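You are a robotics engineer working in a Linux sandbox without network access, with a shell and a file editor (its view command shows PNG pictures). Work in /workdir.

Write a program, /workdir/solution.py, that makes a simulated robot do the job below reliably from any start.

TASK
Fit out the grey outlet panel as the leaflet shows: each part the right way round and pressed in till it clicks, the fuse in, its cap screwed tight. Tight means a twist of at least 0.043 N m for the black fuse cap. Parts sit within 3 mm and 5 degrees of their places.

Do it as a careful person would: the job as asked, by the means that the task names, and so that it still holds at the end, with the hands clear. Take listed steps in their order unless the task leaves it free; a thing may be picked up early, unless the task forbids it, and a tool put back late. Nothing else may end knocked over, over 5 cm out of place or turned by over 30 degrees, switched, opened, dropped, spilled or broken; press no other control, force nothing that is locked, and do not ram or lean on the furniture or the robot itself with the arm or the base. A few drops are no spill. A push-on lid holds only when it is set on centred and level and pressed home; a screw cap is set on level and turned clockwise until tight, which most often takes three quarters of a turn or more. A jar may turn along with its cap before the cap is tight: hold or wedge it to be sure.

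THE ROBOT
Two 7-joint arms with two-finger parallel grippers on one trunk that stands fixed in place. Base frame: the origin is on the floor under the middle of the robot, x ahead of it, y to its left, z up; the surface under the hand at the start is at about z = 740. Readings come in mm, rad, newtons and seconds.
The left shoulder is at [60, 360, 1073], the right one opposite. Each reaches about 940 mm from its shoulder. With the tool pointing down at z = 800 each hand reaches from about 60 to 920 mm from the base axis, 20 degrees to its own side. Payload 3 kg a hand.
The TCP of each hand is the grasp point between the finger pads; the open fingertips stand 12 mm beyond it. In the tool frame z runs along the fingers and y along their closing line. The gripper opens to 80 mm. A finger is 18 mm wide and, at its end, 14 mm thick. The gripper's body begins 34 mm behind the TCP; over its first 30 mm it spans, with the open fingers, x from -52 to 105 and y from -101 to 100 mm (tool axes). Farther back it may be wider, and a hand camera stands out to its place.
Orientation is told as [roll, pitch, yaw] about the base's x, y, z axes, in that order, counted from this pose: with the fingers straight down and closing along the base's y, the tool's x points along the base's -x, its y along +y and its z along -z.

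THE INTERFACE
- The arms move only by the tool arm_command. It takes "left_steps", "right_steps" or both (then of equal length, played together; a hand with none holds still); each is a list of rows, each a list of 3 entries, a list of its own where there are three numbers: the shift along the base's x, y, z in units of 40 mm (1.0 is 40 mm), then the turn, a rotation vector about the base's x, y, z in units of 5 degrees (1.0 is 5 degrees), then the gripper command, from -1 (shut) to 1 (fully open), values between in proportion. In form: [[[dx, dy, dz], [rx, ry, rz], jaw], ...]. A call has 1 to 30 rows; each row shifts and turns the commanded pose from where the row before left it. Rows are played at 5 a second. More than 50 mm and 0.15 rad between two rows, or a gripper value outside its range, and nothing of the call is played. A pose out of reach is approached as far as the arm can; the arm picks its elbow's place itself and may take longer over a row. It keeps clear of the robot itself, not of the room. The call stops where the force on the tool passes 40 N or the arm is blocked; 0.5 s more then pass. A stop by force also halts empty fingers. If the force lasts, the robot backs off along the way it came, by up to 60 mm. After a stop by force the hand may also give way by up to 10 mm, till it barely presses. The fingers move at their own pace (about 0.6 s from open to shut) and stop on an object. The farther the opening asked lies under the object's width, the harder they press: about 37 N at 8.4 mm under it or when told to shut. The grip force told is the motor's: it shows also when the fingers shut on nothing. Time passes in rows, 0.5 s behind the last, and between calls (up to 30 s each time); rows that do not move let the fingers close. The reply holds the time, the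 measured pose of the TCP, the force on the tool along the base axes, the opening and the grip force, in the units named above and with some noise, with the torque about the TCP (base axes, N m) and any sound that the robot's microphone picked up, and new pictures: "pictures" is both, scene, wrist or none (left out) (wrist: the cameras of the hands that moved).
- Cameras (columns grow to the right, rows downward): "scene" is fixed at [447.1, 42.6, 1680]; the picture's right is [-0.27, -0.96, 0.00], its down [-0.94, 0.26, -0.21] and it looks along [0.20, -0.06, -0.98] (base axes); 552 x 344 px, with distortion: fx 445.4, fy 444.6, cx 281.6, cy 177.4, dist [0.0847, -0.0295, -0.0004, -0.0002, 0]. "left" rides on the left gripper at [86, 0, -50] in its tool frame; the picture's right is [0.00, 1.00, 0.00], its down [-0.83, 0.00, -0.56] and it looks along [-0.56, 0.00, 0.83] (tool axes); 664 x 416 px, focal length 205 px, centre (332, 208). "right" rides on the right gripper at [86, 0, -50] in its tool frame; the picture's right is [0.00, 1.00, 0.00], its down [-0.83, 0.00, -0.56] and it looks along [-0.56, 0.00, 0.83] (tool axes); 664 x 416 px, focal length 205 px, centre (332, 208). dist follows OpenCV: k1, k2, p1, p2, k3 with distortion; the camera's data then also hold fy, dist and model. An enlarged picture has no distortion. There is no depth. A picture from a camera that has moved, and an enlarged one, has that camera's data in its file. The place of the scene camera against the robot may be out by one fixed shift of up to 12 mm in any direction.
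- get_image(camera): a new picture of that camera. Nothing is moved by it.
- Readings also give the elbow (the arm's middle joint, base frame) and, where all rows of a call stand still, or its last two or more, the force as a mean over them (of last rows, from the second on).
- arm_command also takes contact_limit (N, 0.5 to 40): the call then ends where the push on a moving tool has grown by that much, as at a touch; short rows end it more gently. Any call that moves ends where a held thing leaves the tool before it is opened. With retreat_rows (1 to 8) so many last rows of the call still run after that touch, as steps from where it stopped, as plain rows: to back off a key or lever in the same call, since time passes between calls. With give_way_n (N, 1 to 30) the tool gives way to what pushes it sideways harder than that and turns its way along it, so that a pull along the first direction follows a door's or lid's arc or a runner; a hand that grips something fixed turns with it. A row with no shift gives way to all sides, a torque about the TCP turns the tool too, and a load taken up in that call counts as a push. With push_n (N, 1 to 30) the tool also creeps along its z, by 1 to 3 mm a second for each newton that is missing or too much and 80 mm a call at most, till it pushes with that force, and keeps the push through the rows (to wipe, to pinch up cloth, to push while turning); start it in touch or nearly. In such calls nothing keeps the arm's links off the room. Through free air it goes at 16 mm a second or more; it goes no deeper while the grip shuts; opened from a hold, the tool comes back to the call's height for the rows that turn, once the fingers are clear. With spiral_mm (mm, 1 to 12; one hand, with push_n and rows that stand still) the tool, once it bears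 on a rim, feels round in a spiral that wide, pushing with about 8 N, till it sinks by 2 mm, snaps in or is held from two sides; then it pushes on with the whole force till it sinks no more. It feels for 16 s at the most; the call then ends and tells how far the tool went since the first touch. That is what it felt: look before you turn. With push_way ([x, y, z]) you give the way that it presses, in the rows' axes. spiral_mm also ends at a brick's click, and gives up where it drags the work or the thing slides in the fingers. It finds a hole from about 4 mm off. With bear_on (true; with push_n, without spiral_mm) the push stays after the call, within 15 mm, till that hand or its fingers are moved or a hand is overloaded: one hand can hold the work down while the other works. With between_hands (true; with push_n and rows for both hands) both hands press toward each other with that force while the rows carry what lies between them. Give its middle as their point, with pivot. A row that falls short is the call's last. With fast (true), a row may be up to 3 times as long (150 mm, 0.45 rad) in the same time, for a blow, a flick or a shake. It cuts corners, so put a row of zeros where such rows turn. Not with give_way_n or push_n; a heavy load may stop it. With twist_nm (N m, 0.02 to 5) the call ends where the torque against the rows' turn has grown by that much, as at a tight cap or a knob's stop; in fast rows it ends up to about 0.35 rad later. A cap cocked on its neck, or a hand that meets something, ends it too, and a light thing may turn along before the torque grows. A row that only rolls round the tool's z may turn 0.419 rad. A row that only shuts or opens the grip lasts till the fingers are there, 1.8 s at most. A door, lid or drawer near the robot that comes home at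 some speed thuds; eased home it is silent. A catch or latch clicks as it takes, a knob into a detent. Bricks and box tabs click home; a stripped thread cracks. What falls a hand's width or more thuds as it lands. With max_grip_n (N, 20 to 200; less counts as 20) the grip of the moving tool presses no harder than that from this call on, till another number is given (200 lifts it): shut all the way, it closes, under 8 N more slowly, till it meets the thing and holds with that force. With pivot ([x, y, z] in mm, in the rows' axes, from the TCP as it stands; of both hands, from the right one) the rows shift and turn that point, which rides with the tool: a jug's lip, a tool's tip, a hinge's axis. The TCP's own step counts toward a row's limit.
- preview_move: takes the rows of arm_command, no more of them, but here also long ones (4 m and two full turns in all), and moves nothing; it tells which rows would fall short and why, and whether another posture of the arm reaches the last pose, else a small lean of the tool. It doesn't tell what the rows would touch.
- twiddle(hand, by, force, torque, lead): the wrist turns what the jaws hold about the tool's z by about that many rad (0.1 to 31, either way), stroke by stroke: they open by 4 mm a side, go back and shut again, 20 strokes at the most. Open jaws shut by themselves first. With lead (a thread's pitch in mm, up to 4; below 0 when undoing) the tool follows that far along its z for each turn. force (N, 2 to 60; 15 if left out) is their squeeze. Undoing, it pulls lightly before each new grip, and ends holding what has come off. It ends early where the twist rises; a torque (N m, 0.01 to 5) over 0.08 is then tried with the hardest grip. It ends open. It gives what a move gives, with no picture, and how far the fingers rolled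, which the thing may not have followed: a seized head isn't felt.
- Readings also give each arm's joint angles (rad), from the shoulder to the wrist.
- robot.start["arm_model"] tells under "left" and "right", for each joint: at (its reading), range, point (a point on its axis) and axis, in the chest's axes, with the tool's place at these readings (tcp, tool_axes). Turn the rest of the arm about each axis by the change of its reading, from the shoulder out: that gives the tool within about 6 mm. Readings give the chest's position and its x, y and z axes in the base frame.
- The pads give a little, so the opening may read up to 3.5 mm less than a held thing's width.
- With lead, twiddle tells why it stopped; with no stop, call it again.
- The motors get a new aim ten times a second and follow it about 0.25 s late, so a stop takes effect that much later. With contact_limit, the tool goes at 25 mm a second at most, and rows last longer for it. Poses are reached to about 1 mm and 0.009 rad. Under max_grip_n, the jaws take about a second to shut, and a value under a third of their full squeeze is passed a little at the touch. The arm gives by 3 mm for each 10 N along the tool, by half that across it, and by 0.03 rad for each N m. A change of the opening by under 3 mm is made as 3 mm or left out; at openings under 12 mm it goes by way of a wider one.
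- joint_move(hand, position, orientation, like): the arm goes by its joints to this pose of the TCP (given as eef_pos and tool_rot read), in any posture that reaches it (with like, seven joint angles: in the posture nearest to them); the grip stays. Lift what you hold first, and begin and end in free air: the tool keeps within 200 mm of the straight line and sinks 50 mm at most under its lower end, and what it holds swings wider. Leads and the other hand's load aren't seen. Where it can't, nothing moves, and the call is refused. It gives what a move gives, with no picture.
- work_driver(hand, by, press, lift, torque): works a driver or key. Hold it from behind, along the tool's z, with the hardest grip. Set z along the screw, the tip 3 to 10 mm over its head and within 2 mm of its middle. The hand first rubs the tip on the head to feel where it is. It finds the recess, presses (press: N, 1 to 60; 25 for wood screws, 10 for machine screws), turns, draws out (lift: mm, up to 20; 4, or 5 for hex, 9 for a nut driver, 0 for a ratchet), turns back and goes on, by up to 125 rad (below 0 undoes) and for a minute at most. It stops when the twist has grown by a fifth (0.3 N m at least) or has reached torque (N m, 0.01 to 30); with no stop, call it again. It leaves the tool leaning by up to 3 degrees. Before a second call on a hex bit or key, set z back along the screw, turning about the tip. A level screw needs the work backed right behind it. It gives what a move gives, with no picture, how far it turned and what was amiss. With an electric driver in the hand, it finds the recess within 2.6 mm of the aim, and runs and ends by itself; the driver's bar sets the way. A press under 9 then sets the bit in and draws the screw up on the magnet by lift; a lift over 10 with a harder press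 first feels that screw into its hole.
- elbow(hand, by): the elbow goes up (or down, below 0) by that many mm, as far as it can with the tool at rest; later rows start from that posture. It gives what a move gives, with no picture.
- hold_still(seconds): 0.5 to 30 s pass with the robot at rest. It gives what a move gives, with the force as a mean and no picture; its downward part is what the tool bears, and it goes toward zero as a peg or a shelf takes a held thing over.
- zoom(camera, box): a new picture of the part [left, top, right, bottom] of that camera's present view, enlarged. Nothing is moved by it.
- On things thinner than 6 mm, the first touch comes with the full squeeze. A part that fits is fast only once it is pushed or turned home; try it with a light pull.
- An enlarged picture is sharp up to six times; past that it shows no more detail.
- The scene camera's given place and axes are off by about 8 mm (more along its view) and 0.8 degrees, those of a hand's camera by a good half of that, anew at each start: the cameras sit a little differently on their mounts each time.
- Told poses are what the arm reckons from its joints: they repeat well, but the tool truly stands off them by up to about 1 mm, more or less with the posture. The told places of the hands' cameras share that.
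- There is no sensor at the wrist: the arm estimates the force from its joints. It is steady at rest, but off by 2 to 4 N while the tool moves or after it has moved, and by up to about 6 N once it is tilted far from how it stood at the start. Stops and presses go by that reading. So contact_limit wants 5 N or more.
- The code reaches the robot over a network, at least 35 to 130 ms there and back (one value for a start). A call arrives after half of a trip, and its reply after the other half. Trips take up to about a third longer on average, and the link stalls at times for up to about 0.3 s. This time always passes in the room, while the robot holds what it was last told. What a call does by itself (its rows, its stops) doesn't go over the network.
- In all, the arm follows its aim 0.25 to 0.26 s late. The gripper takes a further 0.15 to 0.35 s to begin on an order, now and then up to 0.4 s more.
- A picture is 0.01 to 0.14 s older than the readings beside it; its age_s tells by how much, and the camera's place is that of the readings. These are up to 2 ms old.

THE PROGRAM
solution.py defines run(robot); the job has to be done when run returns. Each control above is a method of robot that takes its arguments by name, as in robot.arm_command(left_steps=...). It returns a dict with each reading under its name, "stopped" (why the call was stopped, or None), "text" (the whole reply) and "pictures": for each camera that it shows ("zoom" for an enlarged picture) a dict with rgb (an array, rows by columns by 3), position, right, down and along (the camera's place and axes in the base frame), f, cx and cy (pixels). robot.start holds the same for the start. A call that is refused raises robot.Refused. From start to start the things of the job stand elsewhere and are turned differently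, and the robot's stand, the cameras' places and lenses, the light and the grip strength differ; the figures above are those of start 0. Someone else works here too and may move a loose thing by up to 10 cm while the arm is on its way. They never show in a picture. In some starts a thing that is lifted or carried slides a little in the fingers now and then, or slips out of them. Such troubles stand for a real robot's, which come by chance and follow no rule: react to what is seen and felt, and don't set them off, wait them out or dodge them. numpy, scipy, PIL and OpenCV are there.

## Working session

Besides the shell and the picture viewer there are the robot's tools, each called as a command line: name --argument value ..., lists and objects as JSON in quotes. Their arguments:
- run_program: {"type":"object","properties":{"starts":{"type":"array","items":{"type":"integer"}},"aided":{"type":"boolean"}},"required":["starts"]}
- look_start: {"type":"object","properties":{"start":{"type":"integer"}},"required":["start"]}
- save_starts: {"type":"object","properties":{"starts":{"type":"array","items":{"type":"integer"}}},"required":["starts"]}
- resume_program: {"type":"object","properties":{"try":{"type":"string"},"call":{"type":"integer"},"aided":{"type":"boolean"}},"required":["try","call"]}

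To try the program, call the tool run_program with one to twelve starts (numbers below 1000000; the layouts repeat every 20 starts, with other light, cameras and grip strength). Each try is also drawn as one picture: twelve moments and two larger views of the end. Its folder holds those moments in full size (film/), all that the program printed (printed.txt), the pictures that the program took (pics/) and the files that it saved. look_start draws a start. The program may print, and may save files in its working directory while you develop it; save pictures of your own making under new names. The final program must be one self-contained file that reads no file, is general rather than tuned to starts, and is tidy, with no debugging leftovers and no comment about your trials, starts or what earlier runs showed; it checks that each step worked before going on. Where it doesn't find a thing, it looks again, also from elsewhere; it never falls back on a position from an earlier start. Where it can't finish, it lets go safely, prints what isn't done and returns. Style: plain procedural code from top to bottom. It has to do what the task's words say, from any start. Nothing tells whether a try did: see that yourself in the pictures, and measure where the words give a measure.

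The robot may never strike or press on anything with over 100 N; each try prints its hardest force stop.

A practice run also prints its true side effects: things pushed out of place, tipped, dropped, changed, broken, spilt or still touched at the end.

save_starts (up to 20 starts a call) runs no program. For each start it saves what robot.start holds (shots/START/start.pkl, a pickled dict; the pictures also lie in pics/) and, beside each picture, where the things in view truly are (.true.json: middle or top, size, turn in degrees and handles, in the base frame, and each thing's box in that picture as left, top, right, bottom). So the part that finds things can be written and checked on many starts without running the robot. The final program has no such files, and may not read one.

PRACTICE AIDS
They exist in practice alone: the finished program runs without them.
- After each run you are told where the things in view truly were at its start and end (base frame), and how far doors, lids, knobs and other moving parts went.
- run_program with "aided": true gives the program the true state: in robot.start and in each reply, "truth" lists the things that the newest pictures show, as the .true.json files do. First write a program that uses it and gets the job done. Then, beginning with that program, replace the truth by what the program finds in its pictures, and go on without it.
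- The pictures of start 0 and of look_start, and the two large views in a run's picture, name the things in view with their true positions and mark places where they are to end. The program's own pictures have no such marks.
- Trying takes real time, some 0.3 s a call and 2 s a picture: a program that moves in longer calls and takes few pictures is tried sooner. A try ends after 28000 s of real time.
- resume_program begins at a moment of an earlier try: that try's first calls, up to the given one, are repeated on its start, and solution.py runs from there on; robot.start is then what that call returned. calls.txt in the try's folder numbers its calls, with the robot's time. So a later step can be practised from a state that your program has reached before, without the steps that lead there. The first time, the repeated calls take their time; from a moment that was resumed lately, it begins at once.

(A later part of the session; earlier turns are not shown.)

run_program --starts '[100,221,342,463,584,705,826,947,1068,1189,1310,1431]'

```text
start 100: the program ran to its end; ended at 596 s after 294 calls; force stops 0; side effects: none; picture: runs/052_start100/film.png
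truly, at the start (base frame, mm): white cartridge fuse middle [675.0, -212.0, 760.0], turned 90.0 degrees; black mains outlet middle [746.0, 94.0, 752.0], turned -151.0 degrees; black mains outlet middle [655.0, 259.0, 752.0], turned -176.0 degrees; grey usb module middle [764.0, 216.0, 752.0], turned -34.0 degrees; red rocker middle [760.0, -8.0, 754.0], turned -91.0 degrees; black fuse socket middle [482.0, -7.0, 749.0], turned 156.0 degrees; black fuse cap middle [629.0, -116.0, 748.0], turned 112.0 degrees; grey outlet panel middle [630.0, 30.0, 775.0], turned -90.0 degrees
truly, at the end (base frame, mm): white cartridge fuse middle [609.0, -19.0, 776.0], turned 93.0 degrees; black mains outlet middle [647.0, 32.0, 768.0], turned -90.0 degrees; black mains outlet middle [613.0, 32.0, 768.0], turned -90.0 degrees; grey usb module middle [630.0, 82.0, 768.0], turned -90.0 degrees; red rocker middle [644.0, -19.0, 771.0], turned -90.0 degrees; black fuse socket middle [609.0, -19.0, 768.0], turned 0.0 degrees; black fuse cap middle [609.0, -19.0, 788.0], turned 128.0 degrees
The panel is fitted out.

start 221: the program ran to its end; ended at 640 s after 307 calls; force stops 0; side effects: none; picture: runs/052_start221/film.png
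truly, at the start (base frame, mm): white cartridge fuse middle [675.0, -212.0, 760.0], turned 90.0 degrees; black mains outlet middle [619.0, 268.0, 752.0], turned 124.0 degrees; black mains outlet middle [821.0, 327.0, 752.0], turned -16.0 degrees; grey usb module middle [624.0, 164.0, 752.0], turned 162.0 degrees; red rocker middle [537.0, -42.0, 754.0], turned -77.0 degrees; black fuse socket middle [696.0, -246.0, 748.0], turned -46.0 degrees; black fuse cap middle [567.0, -241.0, 748.0], turned 44.0 degrees; grey outlet panel middle [630.0, 30.0, 775.0], turned -90.0 degrees
truly, at the end (base frame, mm): white cartridge fuse middle [609.0, -19.0, 776.0], turned -45.0 degrees; black mains outlet middle [647.0, 32.0, 768.0], turned -90.0 degrees; black mains outlet middle [613.0, 32.0, 768.0], turned -90.0 degrees; grey usb module middle [630.0, 82.0, 768.0], turned -90.0 degrees; red rocker middle [644.0, -19.0, 771.0], turned -90.0 degrees; black fuse socket middle [609.0, -19.0, 768.0], turned -21.0 degrees; black fuse cap middle [609.0, -19.0, 788.0], turned 16.0 degrees
The panel is fitted out.

start 342: the program ran to its end; ended at 755 s after 361 calls; force stops 0; side effects: none; picture: runs/052_start342/film.png
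truly, at the start (base frame, mm): white cartridge fuse middle [625.0, -312.0, 760.0], turned 90.0 degrees; black mains outlet middle [671.0, 82.0, 752.0], turned 131.0 degrees; black mains outlet middle [461.0, -36.0, 752.0], turned -65.0 degrees; grey usb module middle [678.0, 225.0, 752.0], turned 21.0 degrees; red rocker middle [660.0, -43.0, 754.0], turned 163.0 degrees; black fuse socket middle [677.0, -155.0, 749.0], turned 147.0 degrees; black fuse cap middle [465.0, -140.0, 748.0], turned -97.0 degrees; grey outlet panel middle [580.0, -70.0, 775.0], turned -90.0 degrees; leaflet middle [890.0, -54.0, 873.0], turned -97.0 degrees
truly, at the end (base frame, mm): white cartridge fuse middle [559.0, -118.0, 776.0], turned -27.0 degrees; black mains outlet middle [563.0, -68.0, 768.0], turned -90.0 degrees; black mains outlet middle [597.0, -67.0, 768.0], turned -90.0 degrees; grey usb module middle [580.0, -17.0, 768.0], turned -90.0 degrees; red rocker middle [594.0, -118.0, 771.0], turned -90.0 degrees; black fuse socket middle [559.0, -119.0, 768.0], turned 4.0 degrees; black fuse cap middle [559.0, -119.0, 788.0], turned 133.0 degrees
The USB module: the fingers stopped at 0 mm, not on the USB module
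The rocker: the part slipped out of the right hand
The panel is fitted out.

start 463: the program ran to its end; ended at 666 s after 306 calls; force stops 0; side effects: none; picture: runs/052_start463/film.png
truly, at the start (base frame, mm): white cartridge fuse middle [625.0, -262.0, 760.0], turned 90.0 degrees; black mains outlet middle [555.0, 184.0, 752.0], turned 102.0 degrees; black mains outlet middle [654.0, 350.0, 752.0], turned -24.0 degrees; grey usb module middle [674.0, 21.0, 752.0], turned 151.0 degrees; red rocker middle [724.0, -140.0, 754.0], turned 2.0 degrees; black fuse socket middle [632.0, -342.0, 749.0], turned -176.0 degrees; black fuse cap middle [513.0, -164.0, 748.0], turned 11.0 degrees; grey outlet panel middle [580.0, -20.0, 775.0], turned -90.0 degrees
truly, at the end (base frame, mm): white cartridge fuse middle [559.0, -69.0, 776.0], turned 47.0 degrees; black mains outlet middle [597.0, -17.0, 768.0], turned -90.0 degrees; black mains outlet middle [563.0, -17.0, 768.0], turned -90.0 degrees; grey usb module middle [580.0, 33.0, 768.0], turned -90.0 degrees; red rocker middle [594.0, -68.0, 771.0], turned -90.0 degrees; black fuse socket middle [559.0, -68.0, 768.0], turned -6.0 degrees; black fuse cap middle [559.0, -68.0, 788.0], turned -80.0 degrees
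The panel is fitted out.

start 584: the program ran to its end; ended at 597 s after 293 calls; force stops 0; side effects: none; picture: runs/052_start584/film.png
truly, at the start (base frame, mm): white cartridge fuse middle [625.0, -312.0, 760.0], turned 90.0 degrees; black mains outlet middle [682.0, 55.0, 752.0], turned -56.0 degrees; black mains outlet middle [627.0, 227.0, 752.0], turned -114.0 degrees; grey usb module middle [532.0, 174.0, 752.0], turned -69.0 degrees; red rocker middle [497.0, 111.0, 754.0], turned 118.0 degrees; black fuse socket middle [576.0, -437.0, 749.0], turned -69.0 degrees; black fuse cap middle [472.0, -337.0, 748.0], turned 127.0 degrees; leaflet middle [859.0, 64.0, 873.0], turned -83.0 degrees; grey outlet panel middle [580.0, -70.0, 775.0], turned -90.0 degrees
truly, at the end (base frame, mm): white cartridge fuse middle [559.0, -119.0, 776.0], turned 82.0 degrees; black mains outlet middle [597.0, -68.0, 768.0], turned -90.0 degrees; black mains outlet middle [563.0, -68.0, 768.0], turned -89.0 degrees; grey usb module middle [580.0, -18.0, 768.0], turned -90.0 degrees; red rocker middle [594.0, -119.0, 771.0], turned -90.0 degrees; black fuse socket middle [559.0, -119.0, 768.0], turned -1.0 degrees; black fuse cap middle [559.0, -119.0, 788.0], turned 173.0 degrees
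The panel is fitted out.

start 705: the program ran to its end; ended at 971 s after 454 calls; force stops 0; side effects: none; picture: runs/052_start705/film.png
truly, at the start (base frame, mm): white cartridge fuse middle [675.0, -312.0, 760.0], turned 90.0 degrees; black mains outlet middle [647.0, 74.0, 752.0], turned 25.0 degrees; black mains outlet middle [847.0, 102.0, 752.0], turned 126.0 degrees; grey usb module middle [751.0, 15.0, 752.0], turned -68.0 degrees; red rocker middle [580.0, -307.0, 754.0], turned -48.0 degrees; black fuse socket middle [739.0, -368.0, 749.0], turned 22.0 degrees; black fuse cap middle [750.0, -47.0, 748.0], turned -142.0 degrees; grey outlet panel middle [630.0, -70.0, 775.0], turned -90.0 degrees
truly, at the end (base frame, mm): white cartridge fuse middle [609.0, -119.0, 776.0], turned 93.0 degrees; black mains outlet middle [647.0, -68.0, 768.0], turned -90.0 degrees; black mains outlet middle [613.0, -68.0, 768.0], turned -90.0 degrees; grey usb module middle [630.0, -18.0, 768.0], turned -90.0 degrees; red rocker middle [644.0, -119.0, 771.0], turned -90.0 degrees; black fuse socket middle [609.0, -119.0, 768.0], turned -111.0 degrees; black fuse cap middle [609.0, -119.0, 788.0], turned 163.0 degrees
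The mains outlet: the part slipped out of the left hand
The USB module: the fingers stopped at 0 mm, not on the USB module
The USB module: the part slipped out of the left hand
The fuse socket: the part slipped out of the left hand
The panel is fitted out.

start 826: the program ran to its end; ended at 604 s after 291 calls; force stops 0; side effects: none; picture: runs/052_start826/film.png
truly, at the start (base frame, mm): white cartridge fuse middle [675.0, -212.0, 760.0], turned 90.0 degrees; black mains outlet middle [677.0, 183.0, 752.0], turned -36.0 degrees; black mains outlet middle [688.0, 313.0, 752.0], turned -13.0 degrees; grey usb module middle [488.0, 132.0, 752.0], turned 2.0 degrees; red rocker middle [718.0, 1.0, 754.0], turned 25.0 degrees; black fuse socket middle [478.0, -11.0, 749.0], turned -19.0 degrees; black fuse cap middle [513.0, -178.0, 748.0], turned 33.0 degrees; grey outlet panel middle [630.0, 30.0, 775.0], turned -90.0 degrees
truly, at the end (base frame, mm): white cartridge fuse middle [609.0, -20.0, 776.0], turned -33.0 degrees; black mains outlet middle [647.0, 32.0, 768.0], turned -90.0 degrees; black mains outlet middle [613.0, 32.0, 768.0], turned -90.0 degrees; grey usb module middle [630.0, 82.0, 768.0], turned -90.0 degrees; red rocker middle [644.0, -19.0, 771.0], turned -90.0 degrees; black fuse socket middle [609.0, -19.0, 768.0], turned 2.0 degrees; black fuse cap middle [609.0, -19.0, 788.0], turned 34.0 degrees
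The panel is fitted out.

start 947: the program ran to its end; ended at 608 s after 289 calls; force stops 0; side effects: none; picture: runs/052_start947/film.png
truly, at the start (base frame, mm): white cartridge fuse middle [675.0, -212.0, 760.0], turned 90.0 degrees; black mains outlet middle [747.0, 156.0, 752.0], turned -123.0 degrees; black mains outlet middle [680.0, 294.0, 752.0], turned 13.0 degrees; grey usb module middle [732.0, 47.0, 752.0], turned -56.0 degrees; red rocker middle [595.0, -342.0, 754.0], turned 142.0 degrees; black fuse socket middle [459.0, -200.0, 749.0], turned -132.0 degrees; black fuse cap middle [646.0, -106.0, 748.0], turned 68.0 degrees; grey outlet panel middle [630.0, 30.0, 775.0], turned -90.0 degrees; leaflet middle [926.0, -8.0, 873.0], turned -79.0 degrees
truly, at the end (base frame, mm): white cartridge fuse middle [609.0, -19.0, 776.0], turned -49.0 degrees; black mains outlet middle [647.0, 32.0, 768.0], turned -90.0 degrees; black mains outlet middle [613.0, 32.0, 768.0], turned -90.0 degrees; grey usb module middle [630.0, 82.0, 768.0], turned -90.0 degrees; red rocker middle [644.0, -19.0, 771.0], turned -90.0 degrees; black fuse socket middle [609.0, -19.0, 768.0], turned -1.0 degrees; black fuse cap middle [609.0, -19.0, 788.0], turned 24.0 degrees
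The panel is fitted out.

start 1068: the program ran to its end; ended at 679 s after 330 calls; force stops 0; side effects: none; picture: runs/052_start1068/film.png
truly, at the start (base frame, mm): white cartridge fuse middle [675.0, -212.0, 760.0], turned 90.0 degrees; black mains outlet middle [769.0, 242.0, 752.0], turned 14.0 degrees; black mains outlet middle [649.0, 259.0, 752.0], turned -148.0 degrees; grey usb module middle [724.0, -24.0, 752.0], turned 49.0 degrees; red rocker middle [841.0, -258.0, 754.0], turned 24.0 degrees; black fuse socket middle [753.0, 139.0, 749.0], turned 111.0 degrees; black fuse cap middle [505.0, -104.0, 748.0], turned -87.0 degrees; grey outlet panel middle [630.0, 30.0, 775.0], turned -90.0 degrees
truly, at the end (base frame, mm): white cartridge fuse middle [609.0, -19.0, 776.0], turned -15.0 degrees; black mains outlet middle [613.0, 32.0, 768.0], turned -90.0 degrees; black mains outlet middle [647.0, 32.0, 768.0], turned -90.0 degrees; grey usb module middle [630.0, 82.0, 768.0], turned -90.0 degrees; red rocker middle [644.0, -19.0, 771.0], turned -90.0 degrees; black fuse socket middle [609.0, -19.0, 768.0], turned 0.0 degrees; black fuse cap middle [609.0, -19.0, 788.0], turned -82.0 degrees
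The mains outlet: the mains outlet is no longer where it was seen
The panel is fitted out.

start 1189: the program ran to its end; ended at 603 s after 291 calls; force stops 0; side effects: none; picture: runs/052_start1189/film.png
truly, at the start (base frame, mm): white cartridge fuse middle [675.0, -262.0, 760.0], turned 90.0 degrees; black mains outlet middle [708.0, 246.0, 752.0], turned -46.0 degrees; black mains outlet middle [814.0, 187.0, 752.0], turned 76.0 degrees; grey usb module middle [726.0, -95.0, 752.0], turned -17.0 degrees; red rocker middle [539.0, 36.0, 754.0], turned -147.0 degrees; black fuse socket middle [719.0, -194.0, 749.0], turned -27.0 degrees; black fuse cap middle [547.0, -202.0, 748.0], turned -163.0 degrees; grey outlet panel middle [630.0, -20.0, 775.0], turned -90.0 degrees
truly, at the end (base frame, mm): white cartridge fuse middle [609.0, -69.0, 776.0], turned 80.0 degrees; black mains outlet middle [613.0, -18.0, 768.0], turned -90.0 degrees; black mains outlet middle [647.0, -18.0, 768.0], turned -89.0 degrees; grey usb module middle [630.0, 32.0, 768.0], turned -90.0 degrees; red rocker middle [644.0, -69.0, 771.0], turned -90.0 degrees; black fuse socket middle [609.0, -69.0, 768.0], turned 0.0 degrees; black fuse cap middle [609.0, -69.0, 788.0], turned -158.0 degrees
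The panel is fitted out.

start 1310: the program ran to its end; ended at 634 s after 297 calls; force stops 0; side effects: none; picture: runs/052_start1310/film.png
truly, at the start (base frame, mm): white cartridge fuse middle [625.0, -262.0, 760.0], turned 90.0 degrees; black mains outlet middle [700.0, 90.0, 752.0], turned 101.0 degrees; black mains outlet middle [717.0, 159.0, 752.0], turned -61.0 degrees; grey usb module middle [452.0, 25.0, 752.0], turned 113.0 degrees; red rocker middle [454.0, -109.0, 754.0], turned 122.0 degrees; black fuse socket middle [522.0, -257.0, 749.0], turned -152.0 degrees; black fuse cap middle [428.0, -254.0, 748.0], turned -136.0 degrees; grey outlet panel middle [580.0, -20.0, 775.0], turned -90.0 degrees; leaflet middle [873.0, -105.0, 873.0], turned -94.0 degrees
truly, at the end (base frame, mm): white cartridge fuse middle [558.0, -69.0, 776.0], turned -47.0 degrees; black mains outlet middle [597.0, -18.0, 768.0], turned -90.0 degrees; black mains outlet middle [563.0, -18.0, 768.0], turned -90.0 degrees; grey usb module middle [580.0, 32.0, 768.0], turned -90.0 degrees; red rocker middle [594.0, -69.0, 771.0], turned -90.0 degrees; black fuse socket middle [559.0, -69.0, 768.0], turned -2.0 degrees; black fuse cap middle [559.0, -69.0, 788.0], turned 133.0 degrees
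The panel is fitted out.

start 1431: the program ran to its end; ended at 581 s after 291 calls; force stops 0; side effects: none; picture: runs/052_start1431/film.png
truly, at the start (base frame, mm): white cartridge fuse middle [675.0, -312.0, 760.0], turned 90.0 degrees; black mains outlet middle [597.0, 130.0, 752.0], turned 171.0 degrees; black mains outlet middle [670.0, 214.0, 752.0], turned -86.0 degrees; grey usb module middle [671.0, 120.0, 752.0], turned -143.0 degrees; red rocker middle [538.0, -56.0, 754.0], turned 65.0 degrees; black fuse socket middle [603.0, -279.0, 749.0], turned -163.0 degrees; black fuse cap middle [561.0, -198.0, 748.0], turned -52.0 degrees; grey outlet panel middle [630.0, -70.0, 775.0], turned -90.0 degrees
truly, at the end (base frame, mm): white cartridge fuse middle [609.0, -119.0, 776.0], turned 85.0 degrees; black mains outlet middle [647.0, -68.0, 768.0], turned -90.0 degrees; black mains outlet middle [613.0, -68.0, 768.0], turned -90.0 degrees; grey usb module middle [630.0, -18.0, 768.0], turned -90.0 degrees; red rocker middle [644.0, -119.0, 771.0], turned -90.0 degrees; black fuse socket middle [609.0, -119.0, 768.0], turned 3.0 degrees; black fuse cap middle [609.0, -119.0, 788.0], turned -155.0 degrees
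The panel is fitted out.
```

```bash
cd /workdir && md5sum solution.py && ls runs/052_start705 runs/052_start705/film | head -30; ls runs/052_start705/pics | tail -3; grep -c twiddle runs/052_start*/calls.txt; grep twiddle runs/052_start705/calls.txt | cut -c1-250
```

```text
10d081148376d110cea825cd4c11992f  solution.py
runs/052_start705:
calls.txt
film
film.png
pics
printed.txt
solution.py

runs/052_start705/film:
00_0s.png
01_24s.png
02_71s.png
03_108s.png
04_148s.png
05_215s.png
06_272s.png
07_384s.png
08_476s.png
09_596s.png
10_823s.png
11_971s.png
500_zoom.png
501_zoom.json
501_zoom.png
runs/052_start100/calls.txt:3
runs/052_start1068/calls.txt:3
runs/052_start1189/calls.txt:3
runs/052_start1310/calls.txt:3
runs/052_start1431/calls.txt:3
runs/052_start221/calls.txt:3
runs/052_start342/calls.txt:3
runs/052_start463/calls.txt:3
runs/052_start584/calls.txt:3
runs/052_start705/calls.txt:3
runs/052_start826/calls.txt:3
runs/052_start947/calls.txt:3
445 925.3 s twiddle
446 948.1 s twiddle
447 960.0 s twiddle
```

View /workdir/runs/052_start705/film.png

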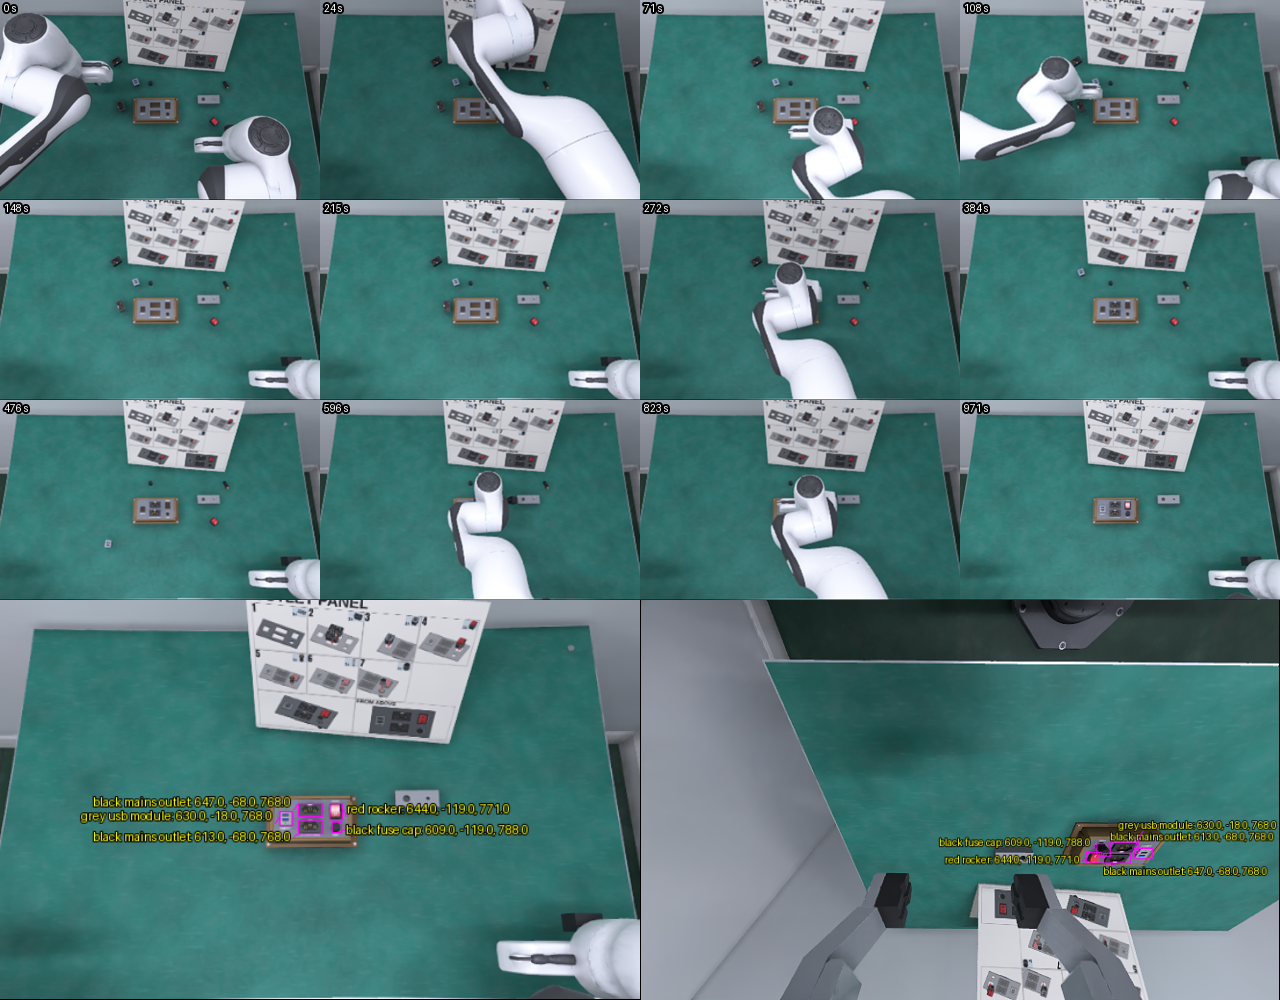

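```bash
cd /workdir && python3 - <<'EOF'
import glob,cv2,numpy as np
ims=[]
for s in (705,342,100):
    f=sorted(glob.glob('runs/052_start%d/pics/*_zoom.png'%s))
    ims+=[cv2.resize(cv2.imread(x),(664,416)) for x in f[-2:]]
cv2.imwrite('view/m.png',np.vstack([np.hstack(ims[i:i+2]) for i in (0,2,4)]))
EOF
```

```text
(no output)
```

View /workdir/view/m.png

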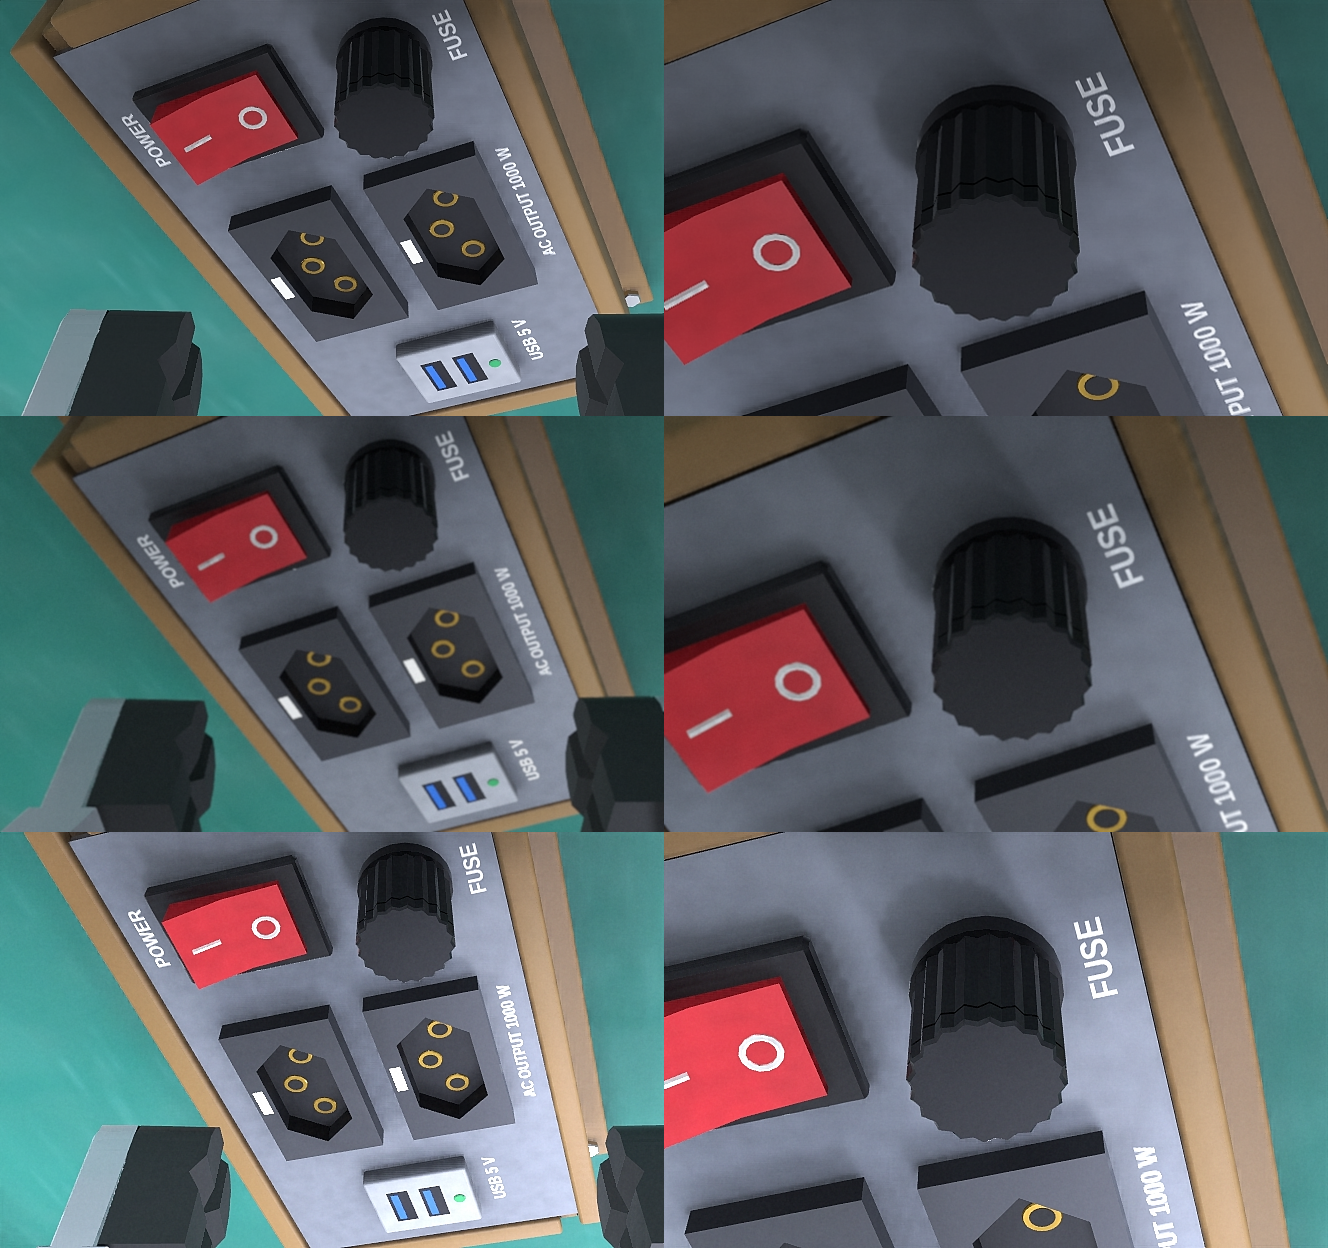

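run_program --starts '[1552,1673,1794,1915,2036,2157,2278,2399]'

```text
start 1552: the program ran to its end; ended at 574 s after 287 calls; force stops 0; side effects: none; picture: runs/053_start1552/film.png
truly, at the start (base frame, mm): white cartridge fuse middle [675.0, -312.0, 760.0], turned 90.0 degrees; black mains outlet middle [667.0, 162.0, 752.0], turned -90.0 degrees; black mains outlet middle [568.0, 226.0, 752.0], turned -151.0 degrees; grey usb module middle [730.0, 131.0, 752.0], turned 67.0 degrees; red rocker middle [494.0, -94.0, 754.0], turned 22.0 degrees; black fuse socket middle [628.0, 81.0, 749.0], turned 67.0 degrees; black fuse cap middle [546.0, -273.0, 748.0], turned 26.0 degrees; grey outlet panel middle [630.0, -70.0, 775.0], turned -90.0 degrees
truly, at the end (base frame, mm): white cartridge fuse middle [609.0, -118.0, 776.0], turned 72.0 degrees; black mains outlet middle [647.0, -67.0, 768.0], turned -90.0 degrees; black mains outlet middle [613.0, -67.0, 768.0], turned -90.0 degrees; grey usb module middle [630.0, -17.0, 768.0], turned -90.0 degrees; red rocker middle [644.0, -118.0, 771.0], turned -90.0 degrees; black fuse socket middle [609.0, -118.0, 768.0], turned -1.0 degrees; black fuse cap middle [609.0, -118.0, 788.0], turned 60.0 degrees
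The panel is fitted out.

start 1673: the program ran to its end; ended at 645 s after 317 calls; force stops 0; side effects: none; picture: runs/053_start1673/film.png
truly, at the start (base frame, mm): white cartridge fuse middle [675.0, -212.0, 760.0], turned 90.0 degrees; black mains outlet middle [641.0, 186.0, 752.0], turned -49.0 degrees; black mains outlet middle [654.0, 257.0, 752.0], turned -109.0 degrees; grey usb module middle [521.0, 250.0, 752.0], turned -96.0 degrees; red rocker middle [704.0, 16.0, 754.0], turned 176.0 degrees; black fuse socket middle [483.0, -212.0, 749.0], turned 125.0 degrees; black fuse cap middle [555.0, -131.0, 748.0], turned 41.0 degrees; grey outlet panel middle [630.0, 30.0, 775.0], turned -90.0 degrees
truly, at the end (base frame, mm): white cartridge fuse middle [609.0, -19.0, 776.0], turned 79.0 degrees; black mains outlet middle [647.0, 32.0, 768.0], turned -90.0 degrees; black mains outlet middle [613.0, 32.0, 768.0], turned -90.0 degrees; grey usb module middle [630.0, 82.0, 768.0], turned -90.0 degrees; red rocker middle [644.0, -19.0, 771.0], turned -90.0 degrees; black fuse socket middle [609.0, -19.0, 768.0], turned 1.0 degrees; black fuse cap middle [609.0, -19.0, 788.0], turned 42.0 degrees
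The mains outlet: the fingers stopped at 0 mm, not on the mains outlet
The panel is fitted out.

start 1794: the program ran to its end; ended at 623 s after 292 calls; force stops 0; side effects: none; picture: runs/053_start1794/film.png
truly, at the start (base frame, mm): white cartridge fuse middle [625.0, -262.0, 760.0], turned 90.0 degrees; black mains outlet middle [699.0, 148.0, 752.0], turned -96.0 degrees; black mains outlet middle [582.0, 205.0, 752.0], turned -164.0 degrees; grey usb module middle [665.0, 282.0, 752.0], turned -7.0 degrees; red rocker middle [409.0, -291.0, 754.0], turned 33.0 degrees; black fuse socket middle [720.0, -92.0, 749.0], turned -45.0 degrees; black fuse cap middle [570.0, -251.0, 748.0], turned -93.0 degrees; grey outlet panel middle [580.0, -20.0, 775.0], turned -90.0 degrees
truly, at the end (base frame, mm): white cartridge fuse middle [559.0, -69.0, 776.0], turned -56.0 degrees; black mains outlet middle [597.0, -18.0, 768.0], turned -89.0 degrees; black mains outlet middle [563.0, -18.0, 768.0], turned -90.0 degrees; grey usb module middle [580.0, 32.0, 768.0], turned -90.0 degrees; red rocker middle [594.0, -69.0, 771.0], turned -90.0 degrees; black fuse socket middle [559.0, -69.0, 768.0], turned -3.0 degrees; black fuse cap middle [559.0, -69.0, 788.0], turned -123.0 degrees
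The panel is fitted out.

start 1915: the program ran to its end; ended at 601 s after 294 calls; force stops 0; side effects: none; picture: runs/053_start1915/film.png
truly, at the start (base frame, mm): white cartridge fuse middle [625.0, -212.0, 760.0], turned 90.0 degrees; black mains outlet middle [614.0, 192.0, 752.0], turned -154.0 degrees; black mains outlet middle [730.0, 322.0, 752.0], turned 85.0 degrees; grey usb module middle [667.0, 276.0, 752.0], turned 34.0 degrees; red rocker middle [498.0, -143.0, 754.0], turned 140.0 degrees; black fuse socket middle [447.0, -40.0, 749.0], turned -102.0 degrees; black fuse cap middle [473.0, -96.0, 748.0], turned 12.0 degrees; grey outlet panel middle [580.0, 30.0, 775.0], turned -90.0 degrees; leaflet middle [882.0, 10.0, 873.0], turned -83.0 degrees
truly, at the end (base frame, mm): white cartridge fuse middle [559.0, -19.0, 776.0], turned -33.0 degrees; black mains outlet middle [597.0, 32.0, 768.0], turned -90.0 degrees; black mains outlet middle [563.0, 32.0, 768.0], turned -90.0 degrees; grey usb module middle [580.0, 82.0, 768.0], turned -90.0 degrees; red rocker middle [594.0, -19.0, 771.0], turned -90.0 degrees; black fuse socket middle [559.0, -19.0, 768.0], turned 0.0 degrees; black fuse cap middle [559.0, -19.0, 788.0], turned -79.0 degrees
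The panel is fitted out.

start 2036: the program ran to its end; ended at 807 s after 387 calls; force stops 0; side effects: none; picture: runs/053_start2036/film.png
truly, at the start (base frame, mm): black mains outlet middle [638.0, 240.0, 752.0], turned -22.0 degrees; black mains outlet middle [750.0, 369.0, 752.0], turned 163.0 degrees; grey usb module middle [770.0, 56.0, 752.0], turned 155.0 degrees; red rocker middle [516.0, 112.0, 754.0], turned 15.0 degrees; black fuse socket middle [544.0, 50.0, 749.0], turned 17.0 degrees; black fuse cap middle [501.0, -54.0, 748.0], turned 165.0 degrees; grey outlet panel middle [630.0, 30.0, 775.0], turned -90.0 degrees
truly, at the end (base frame, mm): white cartridge fuse middle [609.0, -19.0, 776.0], turned 23.0 degrees; black mains outlet middle [647.0, 32.0, 768.0], turned -90.0 degrees; black mains outlet middle [613.0, 32.0, 768.0], turned -90.0 degrees; grey usb module middle [630.0, 82.0, 768.0], turned -90.0 degrees; red rocker middle [644.0, -19.0, 771.0], turned -90.0 degrees; black fuse socket middle [609.0, -19.0, 768.0], turned 1.0 degrees; black fuse cap middle [609.0, -19.0, 788.0], turned -178.0 degrees
The rocker: the part slipped out of the left hand
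The rocker: the rocker is no longer where it was seen
The panel is fitted out.

start 2157: the program ran to its end; ended at 685 s after 299 calls; force stops 0; side effects: none; picture: runs/053_start2157/film.png
truly, at the start (base frame, mm): white cartridge fuse middle [675.0, -212.0, 760.0], turned 90.0 degrees; black mains outlet middle [762.0, 150.0, 752.0], turned -74.0 degrees; black mains outlet middle [543.0, 146.0, 752.0], turned 14.0 degrees; grey usb module middle [543.0, 90.0, 752.0], turned 172.0 degrees; red rocker middle [554.0, -313.0, 754.0], turned 139.0 degrees; black fuse socket middle [771.0, 79.0, 749.0], turned 125.0 degrees; black fuse cap middle [617.0, -112.0, 748.0], turned 116.0 degrees; grey outlet panel middle [630.0, 30.0, 775.0], turned -90.0 degrees
truly, at the end (base frame, mm): white cartridge fuse middle [609.0, -19.0, 776.0], turned 81.0 degrees; black mains outlet middle [613.0, 32.0, 768.0], turned -90.0 degrees; black mains outlet middle [647.0, 32.0, 768.0], turned -90.0 degrees; grey usb module middle [630.0, 82.0, 768.0], turned -90.0 degrees; red rocker middle [644.0, -19.0, 771.0], turned -90.0 degrees; black fuse socket middle [609.0, -19.0, 768.0], turned 0.0 degrees; black fuse cap middle [609.0, -19.0, 788.0], turned 131.0 degrees
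The panel is fitted out.

start 2278: the program ran to its end; ended at 636 s after 297 calls; force stops 0; side effects: none; picture: runs/053_start2278/film.png
truly, at the start (base frame, mm): white cartridge fuse middle [725.0, -262.0, 760.0], turned 90.0 degrees; black mains outlet middle [751.0, 124.0, 752.0], turned 3.0 degrees; black mains outlet middle [801.0, 217.0, 752.0], turned 150.0 degrees; grey usb module middle [576.0, -67.0, 752.0], turned 122.0 degrees; red rocker middle [579.0, -197.0, 754.0], turned -19.0 degrees; black fuse socket middle [679.0, -347.0, 749.0], turned -13.0 degrees; black fuse cap middle [510.0, -68.0, 748.0], turned 104.0 degrees; grey outlet panel middle [680.0, -20.0, 775.0], turned -90.0 degrees
truly, at the end (base frame, mm): white cartridge fuse middle [659.0, -69.0, 776.0], turned 15.0 degrees; black mains outlet middle [697.0, -18.0, 768.0], turned -90.0 degrees; black mains outlet middle [663.0, -18.0, 768.0], turned -90.0 degrees; grey usb module middle [680.0, 32.0, 768.0], turned -90.0 degrees; red rocker middle [694.0, -69.0, 771.0], turned -90.0 degrees; black fuse socket middle [659.0, -69.0, 768.0], turned -14.0 degrees; black fuse cap middle [659.0, -69.0, 788.0], turned 28.0 degrees
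The panel is fitted out.

start 2399: the program ran to its end; ended at 597 s after 294 calls; force stops 0; side effects: none; picture: runs/053_start2399/film.png
truly, at the start (base frame, mm): black mains outlet middle [774.0, 311.0, 752.0], turned 175.0 degrees; black mains outlet middle [566.0, 394.0, 752.0], turned 16.0 degrees; grey usb module middle [631.0, 302.0, 752.0], turned 71.0 degrees; red rocker middle [725.0, -266.0, 754.0], turned -58.0 degrees; black fuse socket middle [504.0, -63.0, 749.0], turned 42.0 degrees; black fuse cap middle [561.0, -96.0, 748.0], turned -52.0 degrees; grey outlet panel middle [630.0, 30.0, 775.0], turned -90.0 degrees
truly, at the end (base frame, mm): white cartridge fuse middle [609.0, -19.0, 776.0], turned 84.0 degrees; black mains outlet middle [647.0, 32.0, 768.0], turned -90.0 degrees; black mains outlet middle [613.0, 32.0, 768.0], turned -90.0 degrees; grey usb module middle [630.0, 82.0, 768.0], turned -90.0 degrees; red rocker middle [644.0, -19.0, 771.0], turned -90.0 degrees; black fuse socket middle [609.0, -19.0, 768.0], turned 0.0 degrees; black fuse cap middle [609.0, -19.0, 788.0], turned -65.0 degrees
The panel is fitted out.
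```

```bash
cd /workdir && md5sum solution.py runs/053_start2399/solution.py runs/052_start100/solution.py && grep -H -v "fitted out" runs/05[23]_start*/printed.txt; grep -l "fitted out" runs/05[23]_start*/printed.txt | wc -l
```

```text
10d081148376d110cea825cd4c11992f  solution.py
10d081148376d110cea825cd4c11992f  runs/053_start2399/solution.py
10d081148376d110cea825cd4c11992f  runs/052_start100/solution.py
runs/052_start1068/printed.txt:The mains outlet: the mains outlet is no longer where it was seen
runs/052_start342/printed.txt:The USB module: the fingers stopped at 0 mm, not on the USB module
runs/052_start342/printed.txt:The rocker: the part slipped out of the right hand
runs/052_start705/printed.txt:The mains outlet: the part slipped out of the left hand
runs/052_start705/printed.txt:The USB module: the fingers stopped at 0 mm, not on the USB module
runs/052_start705/printed.txt:The USB module: the part slipped out of the left hand
runs/052_start705/printed.txt:The fuse socket: the part slipped out of the left hand
runs/053_start1673/printed.txt:The mains outlet: the fingers stopped at 0 mm, not on the mains outlet
runs/053_start2036/printed.txt:The rocker: the part slipped out of the left hand
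runs/053_start2036/printed.txt:The rocker: the rocker is no longer where it was seen
20
```

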